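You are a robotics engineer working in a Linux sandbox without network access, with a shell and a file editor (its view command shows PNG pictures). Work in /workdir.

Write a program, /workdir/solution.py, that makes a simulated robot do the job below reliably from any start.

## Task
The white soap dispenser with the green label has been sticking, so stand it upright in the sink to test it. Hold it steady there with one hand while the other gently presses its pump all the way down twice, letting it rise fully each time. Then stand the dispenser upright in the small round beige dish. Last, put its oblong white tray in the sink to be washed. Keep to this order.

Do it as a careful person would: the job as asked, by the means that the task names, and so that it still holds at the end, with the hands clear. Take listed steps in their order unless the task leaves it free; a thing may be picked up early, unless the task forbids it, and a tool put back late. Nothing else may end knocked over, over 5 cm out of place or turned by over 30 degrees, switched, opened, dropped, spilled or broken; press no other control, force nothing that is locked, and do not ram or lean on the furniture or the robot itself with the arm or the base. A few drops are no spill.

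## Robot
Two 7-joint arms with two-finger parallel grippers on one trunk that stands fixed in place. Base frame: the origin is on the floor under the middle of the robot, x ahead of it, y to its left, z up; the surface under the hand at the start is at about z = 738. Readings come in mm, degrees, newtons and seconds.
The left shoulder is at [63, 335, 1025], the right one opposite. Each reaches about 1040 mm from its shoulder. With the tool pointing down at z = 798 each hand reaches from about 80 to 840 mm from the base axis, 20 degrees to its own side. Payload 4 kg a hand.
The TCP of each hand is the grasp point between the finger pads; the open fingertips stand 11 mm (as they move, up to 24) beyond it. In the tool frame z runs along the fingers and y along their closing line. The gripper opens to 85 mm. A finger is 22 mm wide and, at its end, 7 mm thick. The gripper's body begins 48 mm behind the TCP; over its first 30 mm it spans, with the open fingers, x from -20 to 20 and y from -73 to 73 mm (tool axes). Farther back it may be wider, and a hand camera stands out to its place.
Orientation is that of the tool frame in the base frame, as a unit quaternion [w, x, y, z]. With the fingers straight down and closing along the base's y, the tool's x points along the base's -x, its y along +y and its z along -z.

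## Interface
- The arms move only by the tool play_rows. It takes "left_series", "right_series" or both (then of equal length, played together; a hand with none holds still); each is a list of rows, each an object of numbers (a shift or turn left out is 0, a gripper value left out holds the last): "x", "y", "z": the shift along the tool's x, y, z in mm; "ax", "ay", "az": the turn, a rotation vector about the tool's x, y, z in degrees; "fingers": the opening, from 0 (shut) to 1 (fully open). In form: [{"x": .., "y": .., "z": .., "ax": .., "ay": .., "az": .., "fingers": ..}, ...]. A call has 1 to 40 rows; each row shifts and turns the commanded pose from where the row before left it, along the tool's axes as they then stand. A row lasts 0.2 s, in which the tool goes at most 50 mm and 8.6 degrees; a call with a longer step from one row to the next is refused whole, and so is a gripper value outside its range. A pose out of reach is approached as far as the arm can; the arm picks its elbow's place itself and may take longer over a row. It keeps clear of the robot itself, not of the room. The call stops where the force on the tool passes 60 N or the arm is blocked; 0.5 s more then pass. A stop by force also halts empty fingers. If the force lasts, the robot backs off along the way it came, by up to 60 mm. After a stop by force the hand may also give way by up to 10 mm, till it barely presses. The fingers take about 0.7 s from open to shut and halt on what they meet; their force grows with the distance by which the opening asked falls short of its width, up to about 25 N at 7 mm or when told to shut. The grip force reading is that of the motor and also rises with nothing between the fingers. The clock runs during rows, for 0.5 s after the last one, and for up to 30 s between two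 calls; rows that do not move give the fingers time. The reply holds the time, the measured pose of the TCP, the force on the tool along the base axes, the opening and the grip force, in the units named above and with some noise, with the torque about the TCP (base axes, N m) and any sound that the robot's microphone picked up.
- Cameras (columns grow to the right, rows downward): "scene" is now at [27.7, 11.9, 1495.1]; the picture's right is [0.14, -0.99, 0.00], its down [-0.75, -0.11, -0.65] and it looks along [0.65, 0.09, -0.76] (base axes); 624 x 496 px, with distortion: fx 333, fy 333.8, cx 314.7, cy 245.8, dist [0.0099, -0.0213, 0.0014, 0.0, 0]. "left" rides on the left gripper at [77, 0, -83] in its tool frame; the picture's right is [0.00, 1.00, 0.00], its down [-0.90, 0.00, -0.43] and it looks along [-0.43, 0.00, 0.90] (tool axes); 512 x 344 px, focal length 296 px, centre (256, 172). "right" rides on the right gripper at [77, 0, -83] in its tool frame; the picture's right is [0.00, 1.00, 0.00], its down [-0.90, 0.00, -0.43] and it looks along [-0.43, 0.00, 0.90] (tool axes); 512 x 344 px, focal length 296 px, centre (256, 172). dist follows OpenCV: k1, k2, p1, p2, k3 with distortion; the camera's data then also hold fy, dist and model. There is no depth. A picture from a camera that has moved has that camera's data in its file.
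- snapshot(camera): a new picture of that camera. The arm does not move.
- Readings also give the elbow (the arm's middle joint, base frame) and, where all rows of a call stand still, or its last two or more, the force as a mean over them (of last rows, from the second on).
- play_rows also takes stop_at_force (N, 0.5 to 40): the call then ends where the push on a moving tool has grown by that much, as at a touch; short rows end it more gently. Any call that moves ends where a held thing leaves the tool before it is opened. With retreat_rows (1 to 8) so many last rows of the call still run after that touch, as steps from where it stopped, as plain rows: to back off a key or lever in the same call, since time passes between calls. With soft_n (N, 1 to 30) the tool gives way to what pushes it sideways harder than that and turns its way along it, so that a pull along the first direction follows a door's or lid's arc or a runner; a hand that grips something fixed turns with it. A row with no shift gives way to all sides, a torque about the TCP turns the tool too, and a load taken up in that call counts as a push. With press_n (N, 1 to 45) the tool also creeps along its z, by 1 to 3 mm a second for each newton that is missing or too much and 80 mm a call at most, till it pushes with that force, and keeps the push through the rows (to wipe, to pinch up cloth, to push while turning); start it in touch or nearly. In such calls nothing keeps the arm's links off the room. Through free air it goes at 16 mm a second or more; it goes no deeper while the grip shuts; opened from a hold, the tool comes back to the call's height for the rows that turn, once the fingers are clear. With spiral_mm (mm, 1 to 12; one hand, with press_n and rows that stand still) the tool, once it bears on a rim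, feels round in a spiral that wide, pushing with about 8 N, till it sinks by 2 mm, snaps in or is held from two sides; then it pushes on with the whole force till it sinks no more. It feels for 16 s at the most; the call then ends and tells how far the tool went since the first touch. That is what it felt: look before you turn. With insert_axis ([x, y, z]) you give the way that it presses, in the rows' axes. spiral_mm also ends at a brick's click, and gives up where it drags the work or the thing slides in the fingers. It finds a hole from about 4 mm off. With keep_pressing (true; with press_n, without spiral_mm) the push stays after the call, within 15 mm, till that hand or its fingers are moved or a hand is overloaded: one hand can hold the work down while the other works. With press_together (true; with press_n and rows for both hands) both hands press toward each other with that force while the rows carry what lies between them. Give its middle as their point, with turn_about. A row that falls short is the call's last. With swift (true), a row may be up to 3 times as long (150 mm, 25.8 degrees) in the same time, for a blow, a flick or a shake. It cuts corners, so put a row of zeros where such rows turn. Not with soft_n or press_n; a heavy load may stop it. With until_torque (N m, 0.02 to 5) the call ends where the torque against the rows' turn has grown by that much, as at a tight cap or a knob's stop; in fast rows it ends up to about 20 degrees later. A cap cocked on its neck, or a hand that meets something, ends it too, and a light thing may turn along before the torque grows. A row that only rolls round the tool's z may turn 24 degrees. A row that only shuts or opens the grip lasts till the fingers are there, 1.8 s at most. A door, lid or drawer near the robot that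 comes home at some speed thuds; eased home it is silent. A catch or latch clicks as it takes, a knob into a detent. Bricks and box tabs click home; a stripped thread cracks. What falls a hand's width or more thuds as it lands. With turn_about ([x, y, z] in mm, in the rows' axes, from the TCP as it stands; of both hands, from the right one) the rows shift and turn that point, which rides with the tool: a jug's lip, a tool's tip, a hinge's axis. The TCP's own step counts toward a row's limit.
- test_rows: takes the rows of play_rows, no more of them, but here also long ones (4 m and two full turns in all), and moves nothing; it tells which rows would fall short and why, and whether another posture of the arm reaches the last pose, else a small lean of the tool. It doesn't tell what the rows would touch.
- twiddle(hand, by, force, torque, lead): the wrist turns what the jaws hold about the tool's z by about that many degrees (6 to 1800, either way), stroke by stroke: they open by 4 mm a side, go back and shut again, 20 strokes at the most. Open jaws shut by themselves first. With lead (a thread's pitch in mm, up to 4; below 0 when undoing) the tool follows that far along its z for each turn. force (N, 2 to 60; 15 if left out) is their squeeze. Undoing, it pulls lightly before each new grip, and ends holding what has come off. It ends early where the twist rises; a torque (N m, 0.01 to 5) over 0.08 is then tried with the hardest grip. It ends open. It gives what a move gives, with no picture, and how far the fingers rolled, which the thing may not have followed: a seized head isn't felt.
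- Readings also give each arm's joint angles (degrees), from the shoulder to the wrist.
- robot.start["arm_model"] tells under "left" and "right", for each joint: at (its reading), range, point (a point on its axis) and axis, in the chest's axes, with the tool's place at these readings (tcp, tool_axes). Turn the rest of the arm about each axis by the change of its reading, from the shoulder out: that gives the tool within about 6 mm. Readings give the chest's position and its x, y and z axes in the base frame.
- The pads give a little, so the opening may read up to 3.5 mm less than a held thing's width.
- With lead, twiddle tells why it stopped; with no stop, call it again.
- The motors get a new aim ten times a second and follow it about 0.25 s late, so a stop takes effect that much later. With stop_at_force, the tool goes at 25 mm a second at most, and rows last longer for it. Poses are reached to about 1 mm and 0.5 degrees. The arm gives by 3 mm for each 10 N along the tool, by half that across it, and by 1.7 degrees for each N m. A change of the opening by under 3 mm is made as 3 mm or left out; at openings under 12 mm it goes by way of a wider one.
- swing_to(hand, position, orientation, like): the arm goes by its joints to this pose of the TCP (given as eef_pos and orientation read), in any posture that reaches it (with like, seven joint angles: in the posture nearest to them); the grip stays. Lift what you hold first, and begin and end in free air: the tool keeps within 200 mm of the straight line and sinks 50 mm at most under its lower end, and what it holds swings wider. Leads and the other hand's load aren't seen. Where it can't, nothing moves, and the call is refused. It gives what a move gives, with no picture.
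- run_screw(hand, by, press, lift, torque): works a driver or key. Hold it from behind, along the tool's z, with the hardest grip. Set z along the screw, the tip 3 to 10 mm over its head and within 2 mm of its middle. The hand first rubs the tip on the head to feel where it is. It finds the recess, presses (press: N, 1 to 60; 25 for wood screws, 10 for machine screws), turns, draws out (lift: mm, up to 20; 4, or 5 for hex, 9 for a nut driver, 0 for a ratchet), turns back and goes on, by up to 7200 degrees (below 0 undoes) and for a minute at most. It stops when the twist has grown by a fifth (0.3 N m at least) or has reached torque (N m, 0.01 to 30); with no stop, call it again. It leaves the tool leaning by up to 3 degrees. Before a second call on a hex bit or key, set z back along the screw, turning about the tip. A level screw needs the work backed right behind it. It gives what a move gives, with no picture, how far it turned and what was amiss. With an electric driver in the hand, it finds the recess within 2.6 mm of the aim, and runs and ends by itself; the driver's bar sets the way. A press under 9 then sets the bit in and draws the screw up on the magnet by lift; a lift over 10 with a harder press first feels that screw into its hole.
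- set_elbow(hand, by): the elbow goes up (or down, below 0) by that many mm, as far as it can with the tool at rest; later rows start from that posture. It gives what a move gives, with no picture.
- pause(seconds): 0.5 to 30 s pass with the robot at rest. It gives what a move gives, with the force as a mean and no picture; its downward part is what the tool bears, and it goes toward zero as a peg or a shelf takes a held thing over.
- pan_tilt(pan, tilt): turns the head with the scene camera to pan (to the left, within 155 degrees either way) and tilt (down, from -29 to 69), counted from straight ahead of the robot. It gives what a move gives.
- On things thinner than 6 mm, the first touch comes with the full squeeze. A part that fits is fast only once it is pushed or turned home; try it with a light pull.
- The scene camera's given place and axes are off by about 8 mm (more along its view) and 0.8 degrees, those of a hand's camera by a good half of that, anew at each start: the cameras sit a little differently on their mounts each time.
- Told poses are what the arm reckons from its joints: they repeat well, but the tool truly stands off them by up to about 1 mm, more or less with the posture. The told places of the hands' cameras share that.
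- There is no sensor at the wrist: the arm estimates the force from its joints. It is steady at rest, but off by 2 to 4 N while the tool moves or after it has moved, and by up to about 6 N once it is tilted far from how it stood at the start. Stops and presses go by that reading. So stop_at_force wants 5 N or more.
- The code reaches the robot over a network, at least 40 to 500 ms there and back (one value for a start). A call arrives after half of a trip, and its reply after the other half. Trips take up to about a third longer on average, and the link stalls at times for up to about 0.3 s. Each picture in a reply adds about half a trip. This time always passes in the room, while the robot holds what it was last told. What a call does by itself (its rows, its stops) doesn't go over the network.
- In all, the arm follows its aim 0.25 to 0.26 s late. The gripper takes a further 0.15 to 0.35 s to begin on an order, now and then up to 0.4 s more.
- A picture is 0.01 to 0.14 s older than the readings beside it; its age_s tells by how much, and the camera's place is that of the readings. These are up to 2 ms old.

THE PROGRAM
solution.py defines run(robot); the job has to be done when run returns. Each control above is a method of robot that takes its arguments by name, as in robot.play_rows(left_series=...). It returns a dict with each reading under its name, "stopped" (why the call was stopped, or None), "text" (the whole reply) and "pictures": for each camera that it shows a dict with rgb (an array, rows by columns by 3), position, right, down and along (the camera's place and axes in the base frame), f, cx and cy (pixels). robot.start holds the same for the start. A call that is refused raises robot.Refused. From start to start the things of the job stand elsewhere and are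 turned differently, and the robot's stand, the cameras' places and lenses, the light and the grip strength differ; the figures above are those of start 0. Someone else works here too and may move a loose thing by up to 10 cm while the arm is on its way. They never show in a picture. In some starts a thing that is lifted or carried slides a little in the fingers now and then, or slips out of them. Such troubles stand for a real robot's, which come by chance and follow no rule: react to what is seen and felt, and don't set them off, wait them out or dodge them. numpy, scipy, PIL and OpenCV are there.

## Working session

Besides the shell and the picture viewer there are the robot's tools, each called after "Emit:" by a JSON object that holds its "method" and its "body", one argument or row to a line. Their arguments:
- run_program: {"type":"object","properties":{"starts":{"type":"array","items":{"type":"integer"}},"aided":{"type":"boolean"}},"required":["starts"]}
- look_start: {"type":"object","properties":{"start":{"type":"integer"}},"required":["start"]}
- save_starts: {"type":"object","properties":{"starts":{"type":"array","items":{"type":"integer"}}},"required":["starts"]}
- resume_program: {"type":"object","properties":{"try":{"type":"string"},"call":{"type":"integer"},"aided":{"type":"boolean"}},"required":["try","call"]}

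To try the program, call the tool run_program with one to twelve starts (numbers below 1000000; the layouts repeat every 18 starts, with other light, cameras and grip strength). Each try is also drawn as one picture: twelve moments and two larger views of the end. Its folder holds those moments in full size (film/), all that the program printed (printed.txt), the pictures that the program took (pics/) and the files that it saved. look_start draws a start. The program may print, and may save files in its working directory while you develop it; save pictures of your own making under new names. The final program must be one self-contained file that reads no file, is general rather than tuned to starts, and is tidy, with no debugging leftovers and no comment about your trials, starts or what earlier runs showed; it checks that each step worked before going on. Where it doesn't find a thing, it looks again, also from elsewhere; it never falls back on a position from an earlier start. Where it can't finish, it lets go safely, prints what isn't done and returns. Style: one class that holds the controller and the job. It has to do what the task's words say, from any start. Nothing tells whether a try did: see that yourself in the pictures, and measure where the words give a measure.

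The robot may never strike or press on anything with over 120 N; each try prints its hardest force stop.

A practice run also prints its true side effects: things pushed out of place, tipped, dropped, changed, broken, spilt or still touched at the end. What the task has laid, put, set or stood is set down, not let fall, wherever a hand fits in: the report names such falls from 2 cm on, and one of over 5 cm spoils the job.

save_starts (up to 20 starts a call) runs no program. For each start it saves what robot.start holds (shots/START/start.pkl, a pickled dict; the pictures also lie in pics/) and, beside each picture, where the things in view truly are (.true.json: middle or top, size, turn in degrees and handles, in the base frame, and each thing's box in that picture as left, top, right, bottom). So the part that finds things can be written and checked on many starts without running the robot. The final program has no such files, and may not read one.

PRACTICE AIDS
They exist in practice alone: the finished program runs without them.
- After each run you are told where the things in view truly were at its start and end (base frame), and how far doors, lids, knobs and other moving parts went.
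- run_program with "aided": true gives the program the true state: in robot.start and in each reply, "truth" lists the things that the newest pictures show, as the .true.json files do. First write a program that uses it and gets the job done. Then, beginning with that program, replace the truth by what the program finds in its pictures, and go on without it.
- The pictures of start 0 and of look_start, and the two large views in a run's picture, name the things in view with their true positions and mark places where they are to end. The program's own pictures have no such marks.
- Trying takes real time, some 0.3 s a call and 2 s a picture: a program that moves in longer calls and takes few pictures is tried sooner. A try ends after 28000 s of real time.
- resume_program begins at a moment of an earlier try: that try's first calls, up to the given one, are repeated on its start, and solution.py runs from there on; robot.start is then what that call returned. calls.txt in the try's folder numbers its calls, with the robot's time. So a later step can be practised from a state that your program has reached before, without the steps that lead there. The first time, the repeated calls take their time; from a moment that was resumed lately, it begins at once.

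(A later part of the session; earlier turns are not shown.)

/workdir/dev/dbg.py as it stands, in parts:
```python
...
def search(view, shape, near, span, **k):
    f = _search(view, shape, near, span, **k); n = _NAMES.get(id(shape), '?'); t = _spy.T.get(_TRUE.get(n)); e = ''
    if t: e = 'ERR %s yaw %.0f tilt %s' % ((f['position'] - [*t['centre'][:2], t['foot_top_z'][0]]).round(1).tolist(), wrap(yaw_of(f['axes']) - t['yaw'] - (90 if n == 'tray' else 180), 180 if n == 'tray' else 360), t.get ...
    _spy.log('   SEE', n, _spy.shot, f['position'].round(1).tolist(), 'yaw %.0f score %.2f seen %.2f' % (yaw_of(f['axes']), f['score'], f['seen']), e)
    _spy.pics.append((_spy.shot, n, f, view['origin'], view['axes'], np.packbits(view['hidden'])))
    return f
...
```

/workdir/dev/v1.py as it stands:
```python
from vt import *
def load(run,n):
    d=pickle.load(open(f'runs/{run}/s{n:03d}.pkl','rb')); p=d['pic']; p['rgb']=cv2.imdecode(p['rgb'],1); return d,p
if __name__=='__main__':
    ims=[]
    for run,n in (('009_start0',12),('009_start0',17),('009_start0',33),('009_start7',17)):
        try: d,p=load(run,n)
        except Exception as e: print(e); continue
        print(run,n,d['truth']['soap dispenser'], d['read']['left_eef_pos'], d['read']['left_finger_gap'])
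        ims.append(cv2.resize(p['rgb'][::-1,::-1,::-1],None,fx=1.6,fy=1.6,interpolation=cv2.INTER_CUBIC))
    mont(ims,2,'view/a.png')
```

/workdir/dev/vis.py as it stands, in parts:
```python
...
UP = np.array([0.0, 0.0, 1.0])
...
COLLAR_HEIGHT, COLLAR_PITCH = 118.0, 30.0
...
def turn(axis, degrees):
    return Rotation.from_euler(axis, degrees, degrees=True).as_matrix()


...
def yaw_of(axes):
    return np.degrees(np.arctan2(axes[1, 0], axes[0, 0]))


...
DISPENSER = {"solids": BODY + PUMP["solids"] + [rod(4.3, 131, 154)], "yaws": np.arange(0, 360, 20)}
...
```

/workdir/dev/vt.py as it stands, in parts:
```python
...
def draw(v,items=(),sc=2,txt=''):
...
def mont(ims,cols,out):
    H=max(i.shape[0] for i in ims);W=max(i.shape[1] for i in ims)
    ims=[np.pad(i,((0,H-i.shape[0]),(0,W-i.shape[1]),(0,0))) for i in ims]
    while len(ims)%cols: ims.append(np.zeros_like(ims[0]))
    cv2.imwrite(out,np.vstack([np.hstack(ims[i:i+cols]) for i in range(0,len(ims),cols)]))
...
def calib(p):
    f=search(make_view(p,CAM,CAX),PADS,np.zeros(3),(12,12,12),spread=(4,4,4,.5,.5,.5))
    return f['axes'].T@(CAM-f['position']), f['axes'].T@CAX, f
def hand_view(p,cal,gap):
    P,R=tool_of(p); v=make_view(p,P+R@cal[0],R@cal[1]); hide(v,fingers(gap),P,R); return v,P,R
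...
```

```bash
cd /workdir; sed -n 36,66p runs/009_start7/log.txt | cut -c1-170; cat dev/e6.py | sed -n 1,200p | grep -n -i -A28 "def press" | head -70; grep -h -i -E "press|stroke" runs/007_start*/printed.txt | head -30 | cut -c1-260
```

```text
25 play l 1 44.5 [607.7, -67.4, 856.6] F [-2.3, 2.7, -1.8] gap 30.4 q [48, 49, -1, 109, 135, 43, 18]  
26 play r 12 47.8 [608.3, -67.9, 1002.2] F [0.6, -1.5, 1.3] gap 0.0 q [30, 44, 11, 49, -8, 87, 98]  
27 play r 3 49.2 [607.6, -67.1, 960.9] F [0.6, -2.0, 3.9] gap 0.0 q [30, 45, 10, 55, -7, 80, 99]  
28 snap right
   SEE pump 28 [607.3, -66.8, 738.6] yaw -105 score 0.87 seen 0.64 ERR [-0.7, 0.2, 0.6] yaw -0 tilt 0
29 play r 4 51.8 [607.0, -67.3, 929.5] F [1.5, -1.0, 1.3] gap 0.0 q [30, 46, 10, 59, -7, 76, 99]  
30 play r 2 53.1 [607.7, -67.2, 926.5] F [0.3, -1.7, 3.6] gap 0.0 q [30, 46, 10, 59, -7, 75, 99]  
31 play r 2 54.4 [607.4, -67.0, 925.0] F [-0.3, -1.8, 6.9] gap 0.0 q [30, 46, 10, 60, -7, 75, 99]  
32 play r 2 55.7 [607.8, -67.0, 923.6] F [-1.2, -1.5, 11.9] gap 0.0 q [30, 46, 9, 60, -7, 74, 99]  
33 play r 2 57.1 [607.6, -66.7, 922.3] F [0.5, -0.8, 13.4] gap 0.0 q [30, 46, 9, 60, -7, 74, 99]  
34 play r 2 58.4 [607.6, -66.9, 921.1] F [-1.6, -1.8, 16.8] gap 0.0 q [30, 46, 9, 60, -7, 74, 99]  
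35 play r 2 59.6 [607.7, -66.8, 919.3] F [-2.3, -1.2, 20.6] gap 0.0 q [30, 46, 9, 60, -7, 74, 99]  
36 play r 1 60.7 [607.8, -66.6, 918.6] F [-3.1, -1.9, 23.0] gap 0.0 q [30, 46, 9, 60, -7, 74, 99]  
37 play r 1 61.8 [607.9, -66.7, 918.2] F [-3.1, -1.9, 24.7] gap 0.0 q [30, 46, 9, 60, -7, 73, 99]  
38 play r 1 62.9 [608.0, -66.7, 917.3] F [-3.4, -1.8, 27.1] gap 0.0 q [30, 46, 9, 60, -7, 73, 99]  
39 play r 1 64.0 [607.9, -66.7, 916.5] F [-3.7, -2.6, 28.5] gap 0.0 q [30, 46, 9, 61, -7, 73, 99]  
40 play r 1 65.0 [608.0, -66.9, 915.9] F [-4.6, -2.9, 30.8] gap 0.0 q [30, 46, 9, 61, -7, 73, 99]  
41 play r 1 66.1 [608.3, -66.7, 915.0] F [-6.2, -2.6, 32.3] gap 0.0 q [30, 46, 10, 61, -8, 73, 99]  
42 play r 1 67.2 [608.1, -66.9, 914.4] F [-6.5, -2.6, 34.2] gap 0.0 q [30, 46, 10, 61, -8, 73, 99]  
43 play r 1 68.2 [608.4, -66.6, 914.0] F [-7.3, -3.1, 35.7] gap 0.0 q [30, 46, 10, 61, -8, 73, 99]  
44 play r 1 69.3 [608.6, -66.5, 913.5] F [-8.7, -3.3, 38.9] gap 0.0 q [30, 46, 10, 61, -8, 72, 99]  
45 play r 1 70.4 [608.5, -66.5, 913.5] F [-8.0, -3.2, 39.9] gap 0.0 q [30, 46, 10, 61, -8, 72, 99]  
46 play r 7 72.7 [607.1, -68.5, 933.9] F [2.0, -1.1, 0.5] gap 0.0 q [30, 47, 10, 56, -7, 79, 99]  
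47 play r 15 76.6 [379.6, -279.7, 1220.3] F [-0.3, -0.3, 1.6] gap 0.0 q [13, 2, 5, 72, 0, 105, 162]  
##### Trouble with the step 'press the pump twice': the right hand fell short of its goal
48 play r 12 80.6 [607.3, -68.5, 1000.8] F [1.1, 0.0, 2.4] gap 0.0 q [29, 44, 8, 48, -5, 88, 97]  
49 play r 3 82.8 [607.9, -66.2, 961.3] F [1.8, -0.4, 1.7] gap 0.0 q [30, 45, 9, 55, -7, 81, 98]  
50 snap right
   SEE pump 50 [607.1, -67.3, 738.7] yaw -105 score 0.86 seen 0.63 ERR [-0.9, -0.3, 0.7] yaw -0 tilt 0
51 play r 4 85.2 [607.8, -66.8, 928.6] F [1.3, -1.0, 4.4] gap 0.0 q [29, 46, 9, 59, -6, 76, 98]  
52 play r 2 86.5 [608.2, -66.3, 926.5] F [1.8, 0.0, 5.3] gap 0.0 q [29, 46, 9, 59, -6, 75, 98]  
```

```bash
cd /workdir; grep -n -i -B2 -A22 "def pump\|def press\|stroke" dev/e6.py | sed -n 1,90p | cut -c1-200; ls runs/007_start1; cat runs/007_start1/printed.txt | cut -c1-250 | head -60
```

```text
calls.txt
d0.pkl
d1.pkl
d2.pkl
film
film.png
p0.pkl
p3.pkl
pics
printed.txt
solution.py
t0.pkl
t1.pkl
t100.pkl
t30.pkl
t5.pkl
v1.pkl
v2.pkl
v3.pkl
v4.pkl
v5.pkl
v6.pkl
v7.pkl
r 1.4 err [-0.4 -0.6 -0.1] F [1.0, 2.1, 0.0] gap 85.2 q [14, 2, 6, 72, 0, 105, 162] el [79, -331, 1445]  []
l 4.1 err [ 0.  -1.   0.4] F [0.4, -0.4, -1.6] gap 85.2 q [42, 19, -3, 84, 43, 50, 114] el [165, 241, 1422]  []
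l 6.7 err [ 0.3  0.  -0.9] F [0.9, -0.3, -0.8] gap 85.2 q [51, 29, 24, 102, 94, 19, 60] el [195, 171, 1390]  []
l 8.3 err [ 0.3 -0.9  0.6] F [0.3, -1.2, -0.5] gap 85.2 q [44, 35, 21, 90, 82, 16, 74] el [239, 164, 1367]  []
l 9.9 err [-0.4  0.6 -0.8] F [1.0, -0.3, -2.6] gap 85.2 q [36, 39, 13, 81, 72, 18, 88] el [278, 178, 1351]  []
l 11.6 err  F [0.7, -1.1, -1.7] gap 30.4 q [36, 39, 14, 81, 72, 18, 88] el [278, 178, 1351]  []
l 14.5 err [ 0.6  0.1 -0.2] F [0.0, -1.4, -5.3] gap 30.4 q [32, 37, 7, 78, 66, 22, 97] el [277, 199, 1361]  []
l 18.8 err [ 1.1  1.2 -1. ] F [1.6, -1.8, -5.2] gap 30.4 q [40, 45, -5, 109, 137, 41, 24] el [290, 144, 1324]  []
l 22.8 err [ 1.  -0.4 15.1] F [2.0, -1.6, -2.6] gap 30.4 q [40, 49, -5, 109, 139, 44, 20] el [305, 128, 1301] stopped in row 15 (left hand): the force 
l 24.1 err  F [1.2, -1.7, -2.0] gap 55.6 q [40, 49, -5, 109, 139, 44, 20] el [305, 128, 1301]  []
l 25.0 err [-0.7 -0.8 -0.1] F [1.1, -1.7, -1.5] gap 55.6 q [40, 49, -5, 109, 140, 44, 20] el [306, 130, 1301]  []
l 26.5 err  F [0.7, -1.9, -1.6] gap 30.4 q [40, 49, -5, 109, 140, 44, 20] el [307, 130, 1301]  []
r 29.4 err [0.  0.6 0. ] F [1.1, -0.6, 1.1] gap 0.0 q [30, 51, 9, 34, -7, 95, 96] el [349, -173, 1287]  []
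r 30.6 err [-0.1 -0.3 -0.1] F [1.3, -1.0, 2.1] gap 0.0 q [29, 51, 9, 42, -7, 87, 96] el [348, -174, 1289]  []
r 32.2 err [ 0.1 -0.2  0. ] F [0.5, -0.9, 0.9] gap 0.0 q [30, 52, 9, 46, -6, 82, 96] el [350, -170, 1284]  []
P 0 [633.1, -40.2, 928.9] [1.2, -0.8, 0.9] [1.0, -1.6, -1.6] None [-0.0]
P 1 [633.2, -40.1, 926.8] [0.9, -0.2, 1.7] [0.9, -1.3, -1.7] None [0.2]
P 2 [633.4, -40.1, 925.2] [-1.9, -0.4, 5.1] [1.0, -1.4, -1.5] None [1.6]
P 3 [633.3, -40.0, 923.9] [-1.9, -2.1, 6.6] [1.5, -0.9, -1.5] None [2.9]
P 4 [633.6, -40.3, 922.2] [-2.4, -0.8, 8.6] [1.3, -0.6, -1.6] None [4.6]
P 5 [633.7, -40.1, 920.8] [-2.4, -2.4, 10.1] [1.9, -0.7, -1.5] None [5.9]
P 6 [633.2, -40.0, 919.6] [-2.7, -1.5, 11.8] [2.2, -0.7, -1.7] None [6.8]
P 7 [633.2, -40.3, 918.3] [-0.9, -2.3, 14.3] [1.9, -0.7, -1.9] None [8.3]
P 8 [633.2, -40.3, 916.4] [-1.0, -2.4, 17.0] [2.2, -0.5, -1.8] None [10.0]
P 9 [633.5, -39.9, 915.1] [-2.5, -2.3, 19.3] [2.6, -0.6, -2.3] None [11.3]
P 10 [633.5, -40.0, 914.3] [-2.8, -2.4, 21.8] [3.0, -0.3, -2.3] None [12.5]
P 11 [633.7, -39.9, 913.8] [-4.1, -3.5, 24.1] [3.6, -0.2, -2.3] None [13.0]
P 12 [634.0, -39.8, 913.8] [-5.1, -4.1, 28.0] [4.5, -0.4, -2.2] None [13.0]
up -0.0
r 49.8 err [-0.3 -0.6 -1.2] F [1.6, 0.6, 0.4] gap 0.0 q [11, 2, 3, 72, 0, 105, 162] el [80, -332, 1445]  []
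l 51.3 err  F [1.8, -0.9, -2.2] gap 55.6 q [40, 49, -5, 109, 140, 44, 20] el [307, 131, 1302]  []
l 54.0 err [-0.1 -0.5  0.4] F [0.0, -1.0, -1.5] gap 55.6 q [48, 27, 3, 106, 72, 21, 86] el [191, 194, 1401]  []
l 59.9 err [ 0.8 -0.6  0.5] F [1.5, -0.8, -0.9] gap 55.6 q [73, 30, 39, 107, 22, 9, -52] el [130, 126, 1386]  []
l 63.1 err [-0.8  0.3 -1.4] F [0.7, -0.9, -1.9] gap 55.6 q [62, 47, 33, 100, 20, -2, -52] el [210, 60, 1311]  []
l 64.6 err  F [0.9, -0.1, -0.7] gap 30.4 q [62, 47, 33, 100, 20, -3, -52] el [209, 60, 1311]  []
l 68.8 err [ 1.2  0.9 -0.2] F [0.4, -0.9, -4.4] gap 30.4 q [50, 25, 14, 81, 20, 35, -38] el [180, 195, 1405]  []
l 73.1 err [-0.1 -0.3  0.2] F [-1.0, 0.2, -2.6] gap 30.4 q [87, 4, 36, 111, 36, 92, -127] el [68, 300, 1444]  []
### SLID soap dispenser [-39.   1.  41.] [-42.  -0.  41.] [367.0, 394.0, 1036.0] -25.0 0 75.5
l 75.5 err [ 0.6  0.4 -0.2] F [-0.6, 0.7, -3.3] gap 30.4 q [76, -4, 43, 118, 47, 82, -118] el [61, 354, 1445]  []
### SLID soap dispenser [-42.   1.  41.] [-44.  -1.  43.] [400.0, 488.0, 1034.0] -28.0 1 77.7
l 77.7 err [0.  0.  0.7] F [-0.9, 0.2, -1.8] gap 30.4 q [72, -6, 57, 118, 54, 71, -106] el [55, 372, 1444]  []
l 78.9 err [ 0.  -0.7 -0.5] F [0.1, 0.0, -2.2] gap 30.4 q [70, -4, 59, 122, 54, 65, -108] el [61, 352, 1445]  []
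l 81.4 err [ 0.4 -0.7 21.2] F [-0.5, -0.8, -0.5] gap 30.4 q [69, 0, 60, 124, 54, 59, -109] el [70, 328, 1446] stopped in row 9 (left hand): the force  
l 83.0 err  F [0.5, -0.8, -0.5] gap 55.6 q [69, 0, 60, 124, 54, 60, -109] el [70, 329, 1446]  []
l 85.3 err [0.2 0.5 0.1] F [0.1, -0.2, -0.7] gap 55.6 q [79, -2, 41, 117, 44, 84, -121] el [65, 341, 1445]  []
l 89.6 err [-23.4  27.6  -4.3] F [0.2, 0.6, 0.9] gap 55.6 q [34, 50, 17, 14, 0, 117, -93] el [332, 150, 1291]  []
l 91.3 err [-0.2 -0.4  0.1] F [0.3, -0.6, -0.9] gap 55.6 q [52, 40, 29, 54, 11, 72, -128] el [232, 118, 1345]  []
l 93.3 err [-0.6  0.8  0.4] F [0.1, 0.2, -1.8] gap 29.6 q [31, 45, 15, 44, -8, 71, -110] el [320, 182, 1321]  []
l 94.9 err [ 0.  -0.3 -0.6] F [0.9, -0.4, -2.1] gap 29.6 q [30, 51, 14, 44, -10, 66, -109] el [347, 173, 1289]  []
l 98.0 err [-0.  -0.2  0.8] F [0.8, -0.8, 0.0] gap 29.6 q [29, 53, 14, 45, -10, 62, -108] el [356, 170, 1277]  []
### MOVED soap tray [800.0, 30.0, 928.0] 0.0 -> [798.0, 30.0, 941.0] 0.0 20 hand [754.3, 31.5, 949.3] 99.4
l 99.4 err  F [0.0, -1.1, 0.3] gap 4.0 q [30, 53, 14, 44, -10, 63, -109] el [356, 168, 1276]  []
l 102.3 err [-0.5  0.1 -1.1] F [-1.0, -0.8, -3.9] gap 4.0 q [31, 49, 15, 47, -9, 65, -110] el [336, 172, 1301]  []
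l 107.0 err [ 1.2 -0.9  0.1] F [-0.2, -0.1, -1.4] gap 4.0 q [36, 47, 9, 81, -14, 50, -112] el [313, 151, 1310]  []
l 110.9 err [-0.5 -0.3 11.7] F [-0.5, 0.7, 0.1] gap 4.0 q [36, 51, 8, 82, -15, 46, -111] el [325, 140, 1290] stopped in row 16 (left hand): the force 
l 112.2 err  F [-0.5, 0.6, -0.5] gap 26.0 q [36, 51, 8, 82, -15, 46, -111] el [326, 140, 1290]  []
l 115.1 err [-0.7 -0.2 -1.8] F [0.1, 0.4, -0.4] gap 26.0 q [38, 36, 12, 63, -12, 80, -116] el [257, 183, 1367]  []
### END {'name': 'soap dispenser', 'centre': [400.0, 487.0, 989.0], 'size': [78.0, 50.0, 137.0], 'yaw': -29.0, 'tilt': 0, 'foot_top_z': [921.0, 1058.0]} [401.0, 488.0, 929.0] {'name': 'soap tray', 'centre': [570.0, 8.0, 747.0], 'size': [80.0, 200.0, 
```

```bash
cd /workdir; ls runs/010_start0/pics | head -8; cat > dev/v2.py <<'E'
from v1 import *
def held(v,P,R,twist,tilts=(0,8,16,24)):
    yaw=yaw_of(R[:,1:])+twist; fits=[]
    for tilt in tilts:
        lean=Rotation.from_rotvec(tilt*R[:,1],degrees=True).as_matrix()
        near=P-lean@UP*(COLLAR_HEIGHT+12)
        fits.append(search(v,DISPENSER,near,(3,3,15),yaws=[0],rest=lean@turn('z',yaw),spread=(4,4,6,4,4,8)))
    return fits
ims=[]
for run,ns,tw in (('009_start0',(17,21,33),0),('009_start7',(17,138),180)):
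    cal=calib(load(run,1)[1])
    for n in ns:
        d,p=load(run,n); v,P,R=hand_view(p,cal,d['read']['left_finger_gap']); t=d['truth']['soap dispenser']
        t0=time.time(); fits=held(v,P,R,tw)
        print(run,n,'true',t['centre'],t['tilt'],t['yaw'],round(time.time()-t0,2))
        for f in fits: print('   ',(f['position']+68*f['axes'][:,2]),'tilt %.1f yaw %.0f score %.2f seen %.2f merit %.3f'%(np.degrees(np.arccos(f['axes'][2,2])),yaw_of(f['axes']),f['score'],f['seen'],f['merit']))
        ims.append(draw(v,[(DISPENSER,max(fits,key=lambda f:f['merit']))],1.3))
cal=calib(load('009_start0',1)[1])
for k,fn in enumerate(sorted(glob.glob('runs/010_start0/pics/*left.png'))):
    p=json.load(open(fn[:-4]+'.json')); 
    if k==0: print(p)
mont(ims,3,'view/a.png')
E
python3 dev/v2.py; ls runs/010_start0/pics/*.png | wc -l
```

```text
019_left.json
019_left.png
021_left.json
021_left.png
023_left.json
023_left.png
025_left.json
025_left.png
009_start0 17 true [584.0, -39.0, 825.0] 19 -114.0 0.4
    [596.2 -49.3 832.7] tilt 2.3 yaw 78 score 0.34 seen 0.39 merit 0.345
    [592.7 -45.3 822.1] tilt 9.7 yaw 67 score 0.54 seen 0.40 merit 0.425
    [584.5 -39.9 826.2] tilt 18.3 yaw 75 score 0.64 seen 0.37 merit 0.459
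    [576.4 -40.9 829.4] tilt 24.3 yaw 71 score 0.55 seen 0.31 merit 0.413
009_start0 21 true [579.0, -41.0, 826.0] 23 -113.0 0.27
    [600.8 -47.5 827.2] tilt 2.4 yaw 69 score 0.40 seen 0.45 merit 0.371
    [582.2 -43.6 825.5] tilt 4.9 yaw 69 score 0.45 seen 0.39 merit 0.389
    [580.1 -41.4 827.4] tilt 21.9 yaw 71 score 0.80 seen 0.34 merit 0.502
    [578.6 -41.  827.4] tilt 22.7 yaw 72 score 0.82 seen 0.33 merit 0.504
009_start0 33 true [573.0, -39.0, 829.0] 28 -108.0 0.26
    [599.5 -47.1 828.4] tilt 4.0 yaw 75 score 0.37 seen 0.41 merit 0.360
    [590.9 -44.1 829.5] tilt 9.4 yaw 74 score 0.41 seen 0.37 merit 0.371
    [582.8 -43.5 828.2] tilt 15.9 yaw 71 score 0.37 seen 0.34 merit 0.356
    [571.5 -38.8 829.5] tilt 25.7 yaw 75 score 0.71 seen 0.26 merit 0.444
009_start7 17 true [609.0, -67.0, 850.0] 0 75.0 0.27
    [608.8 -67.3 850.4] tilt 1.6 yaw -106 score 0.94 seen 0.32 merit 0.537
    [605.2 -64.5 851.5] tilt 9.7 yaw -107 score 0.49 seen 0.32 merit 0.394
    [586.4 -61.6 845.2] tilt 14.0 yaw -105 score 0.29 seen 0.29 merit 0.333
    [583.2 -60.2 827.9] tilt 23.4 yaw -105 score 0.18 seen 0.29 merit 0.302
009_start7 138 true [609.0, -66.0, 851.0] 0 75.0 0.2
    [608.7 -66.4 851.6] tilt 1.3 yaw -106 score 0.94 seen 0.32 merit 0.536
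    [605.6 -64.  852.7] tilt 9.2 yaw -107 score 0.52 seen 0.32 merit 0.404
    [587.2 -60.9 846.7] tilt 15.5 yaw -105 score 0.23 seen 0.29 merit 0.314
    [582.6 -59.5 828.4] tilt 22.8 yaw -104 score 0.25 seen 0.29 merit 0.320
{'position': [640.2, 75.5, 1016.8], 'right': [-0.004, 1.0, 0.0029], 'down': [0.0724, -0.0026, 0.9974], 'along': [0.9974, 0.0042, -0.0724], 'f': 295.5, 'cx': 256.0, 'cy': 172.0, 'age_s': 0.018}
19
```

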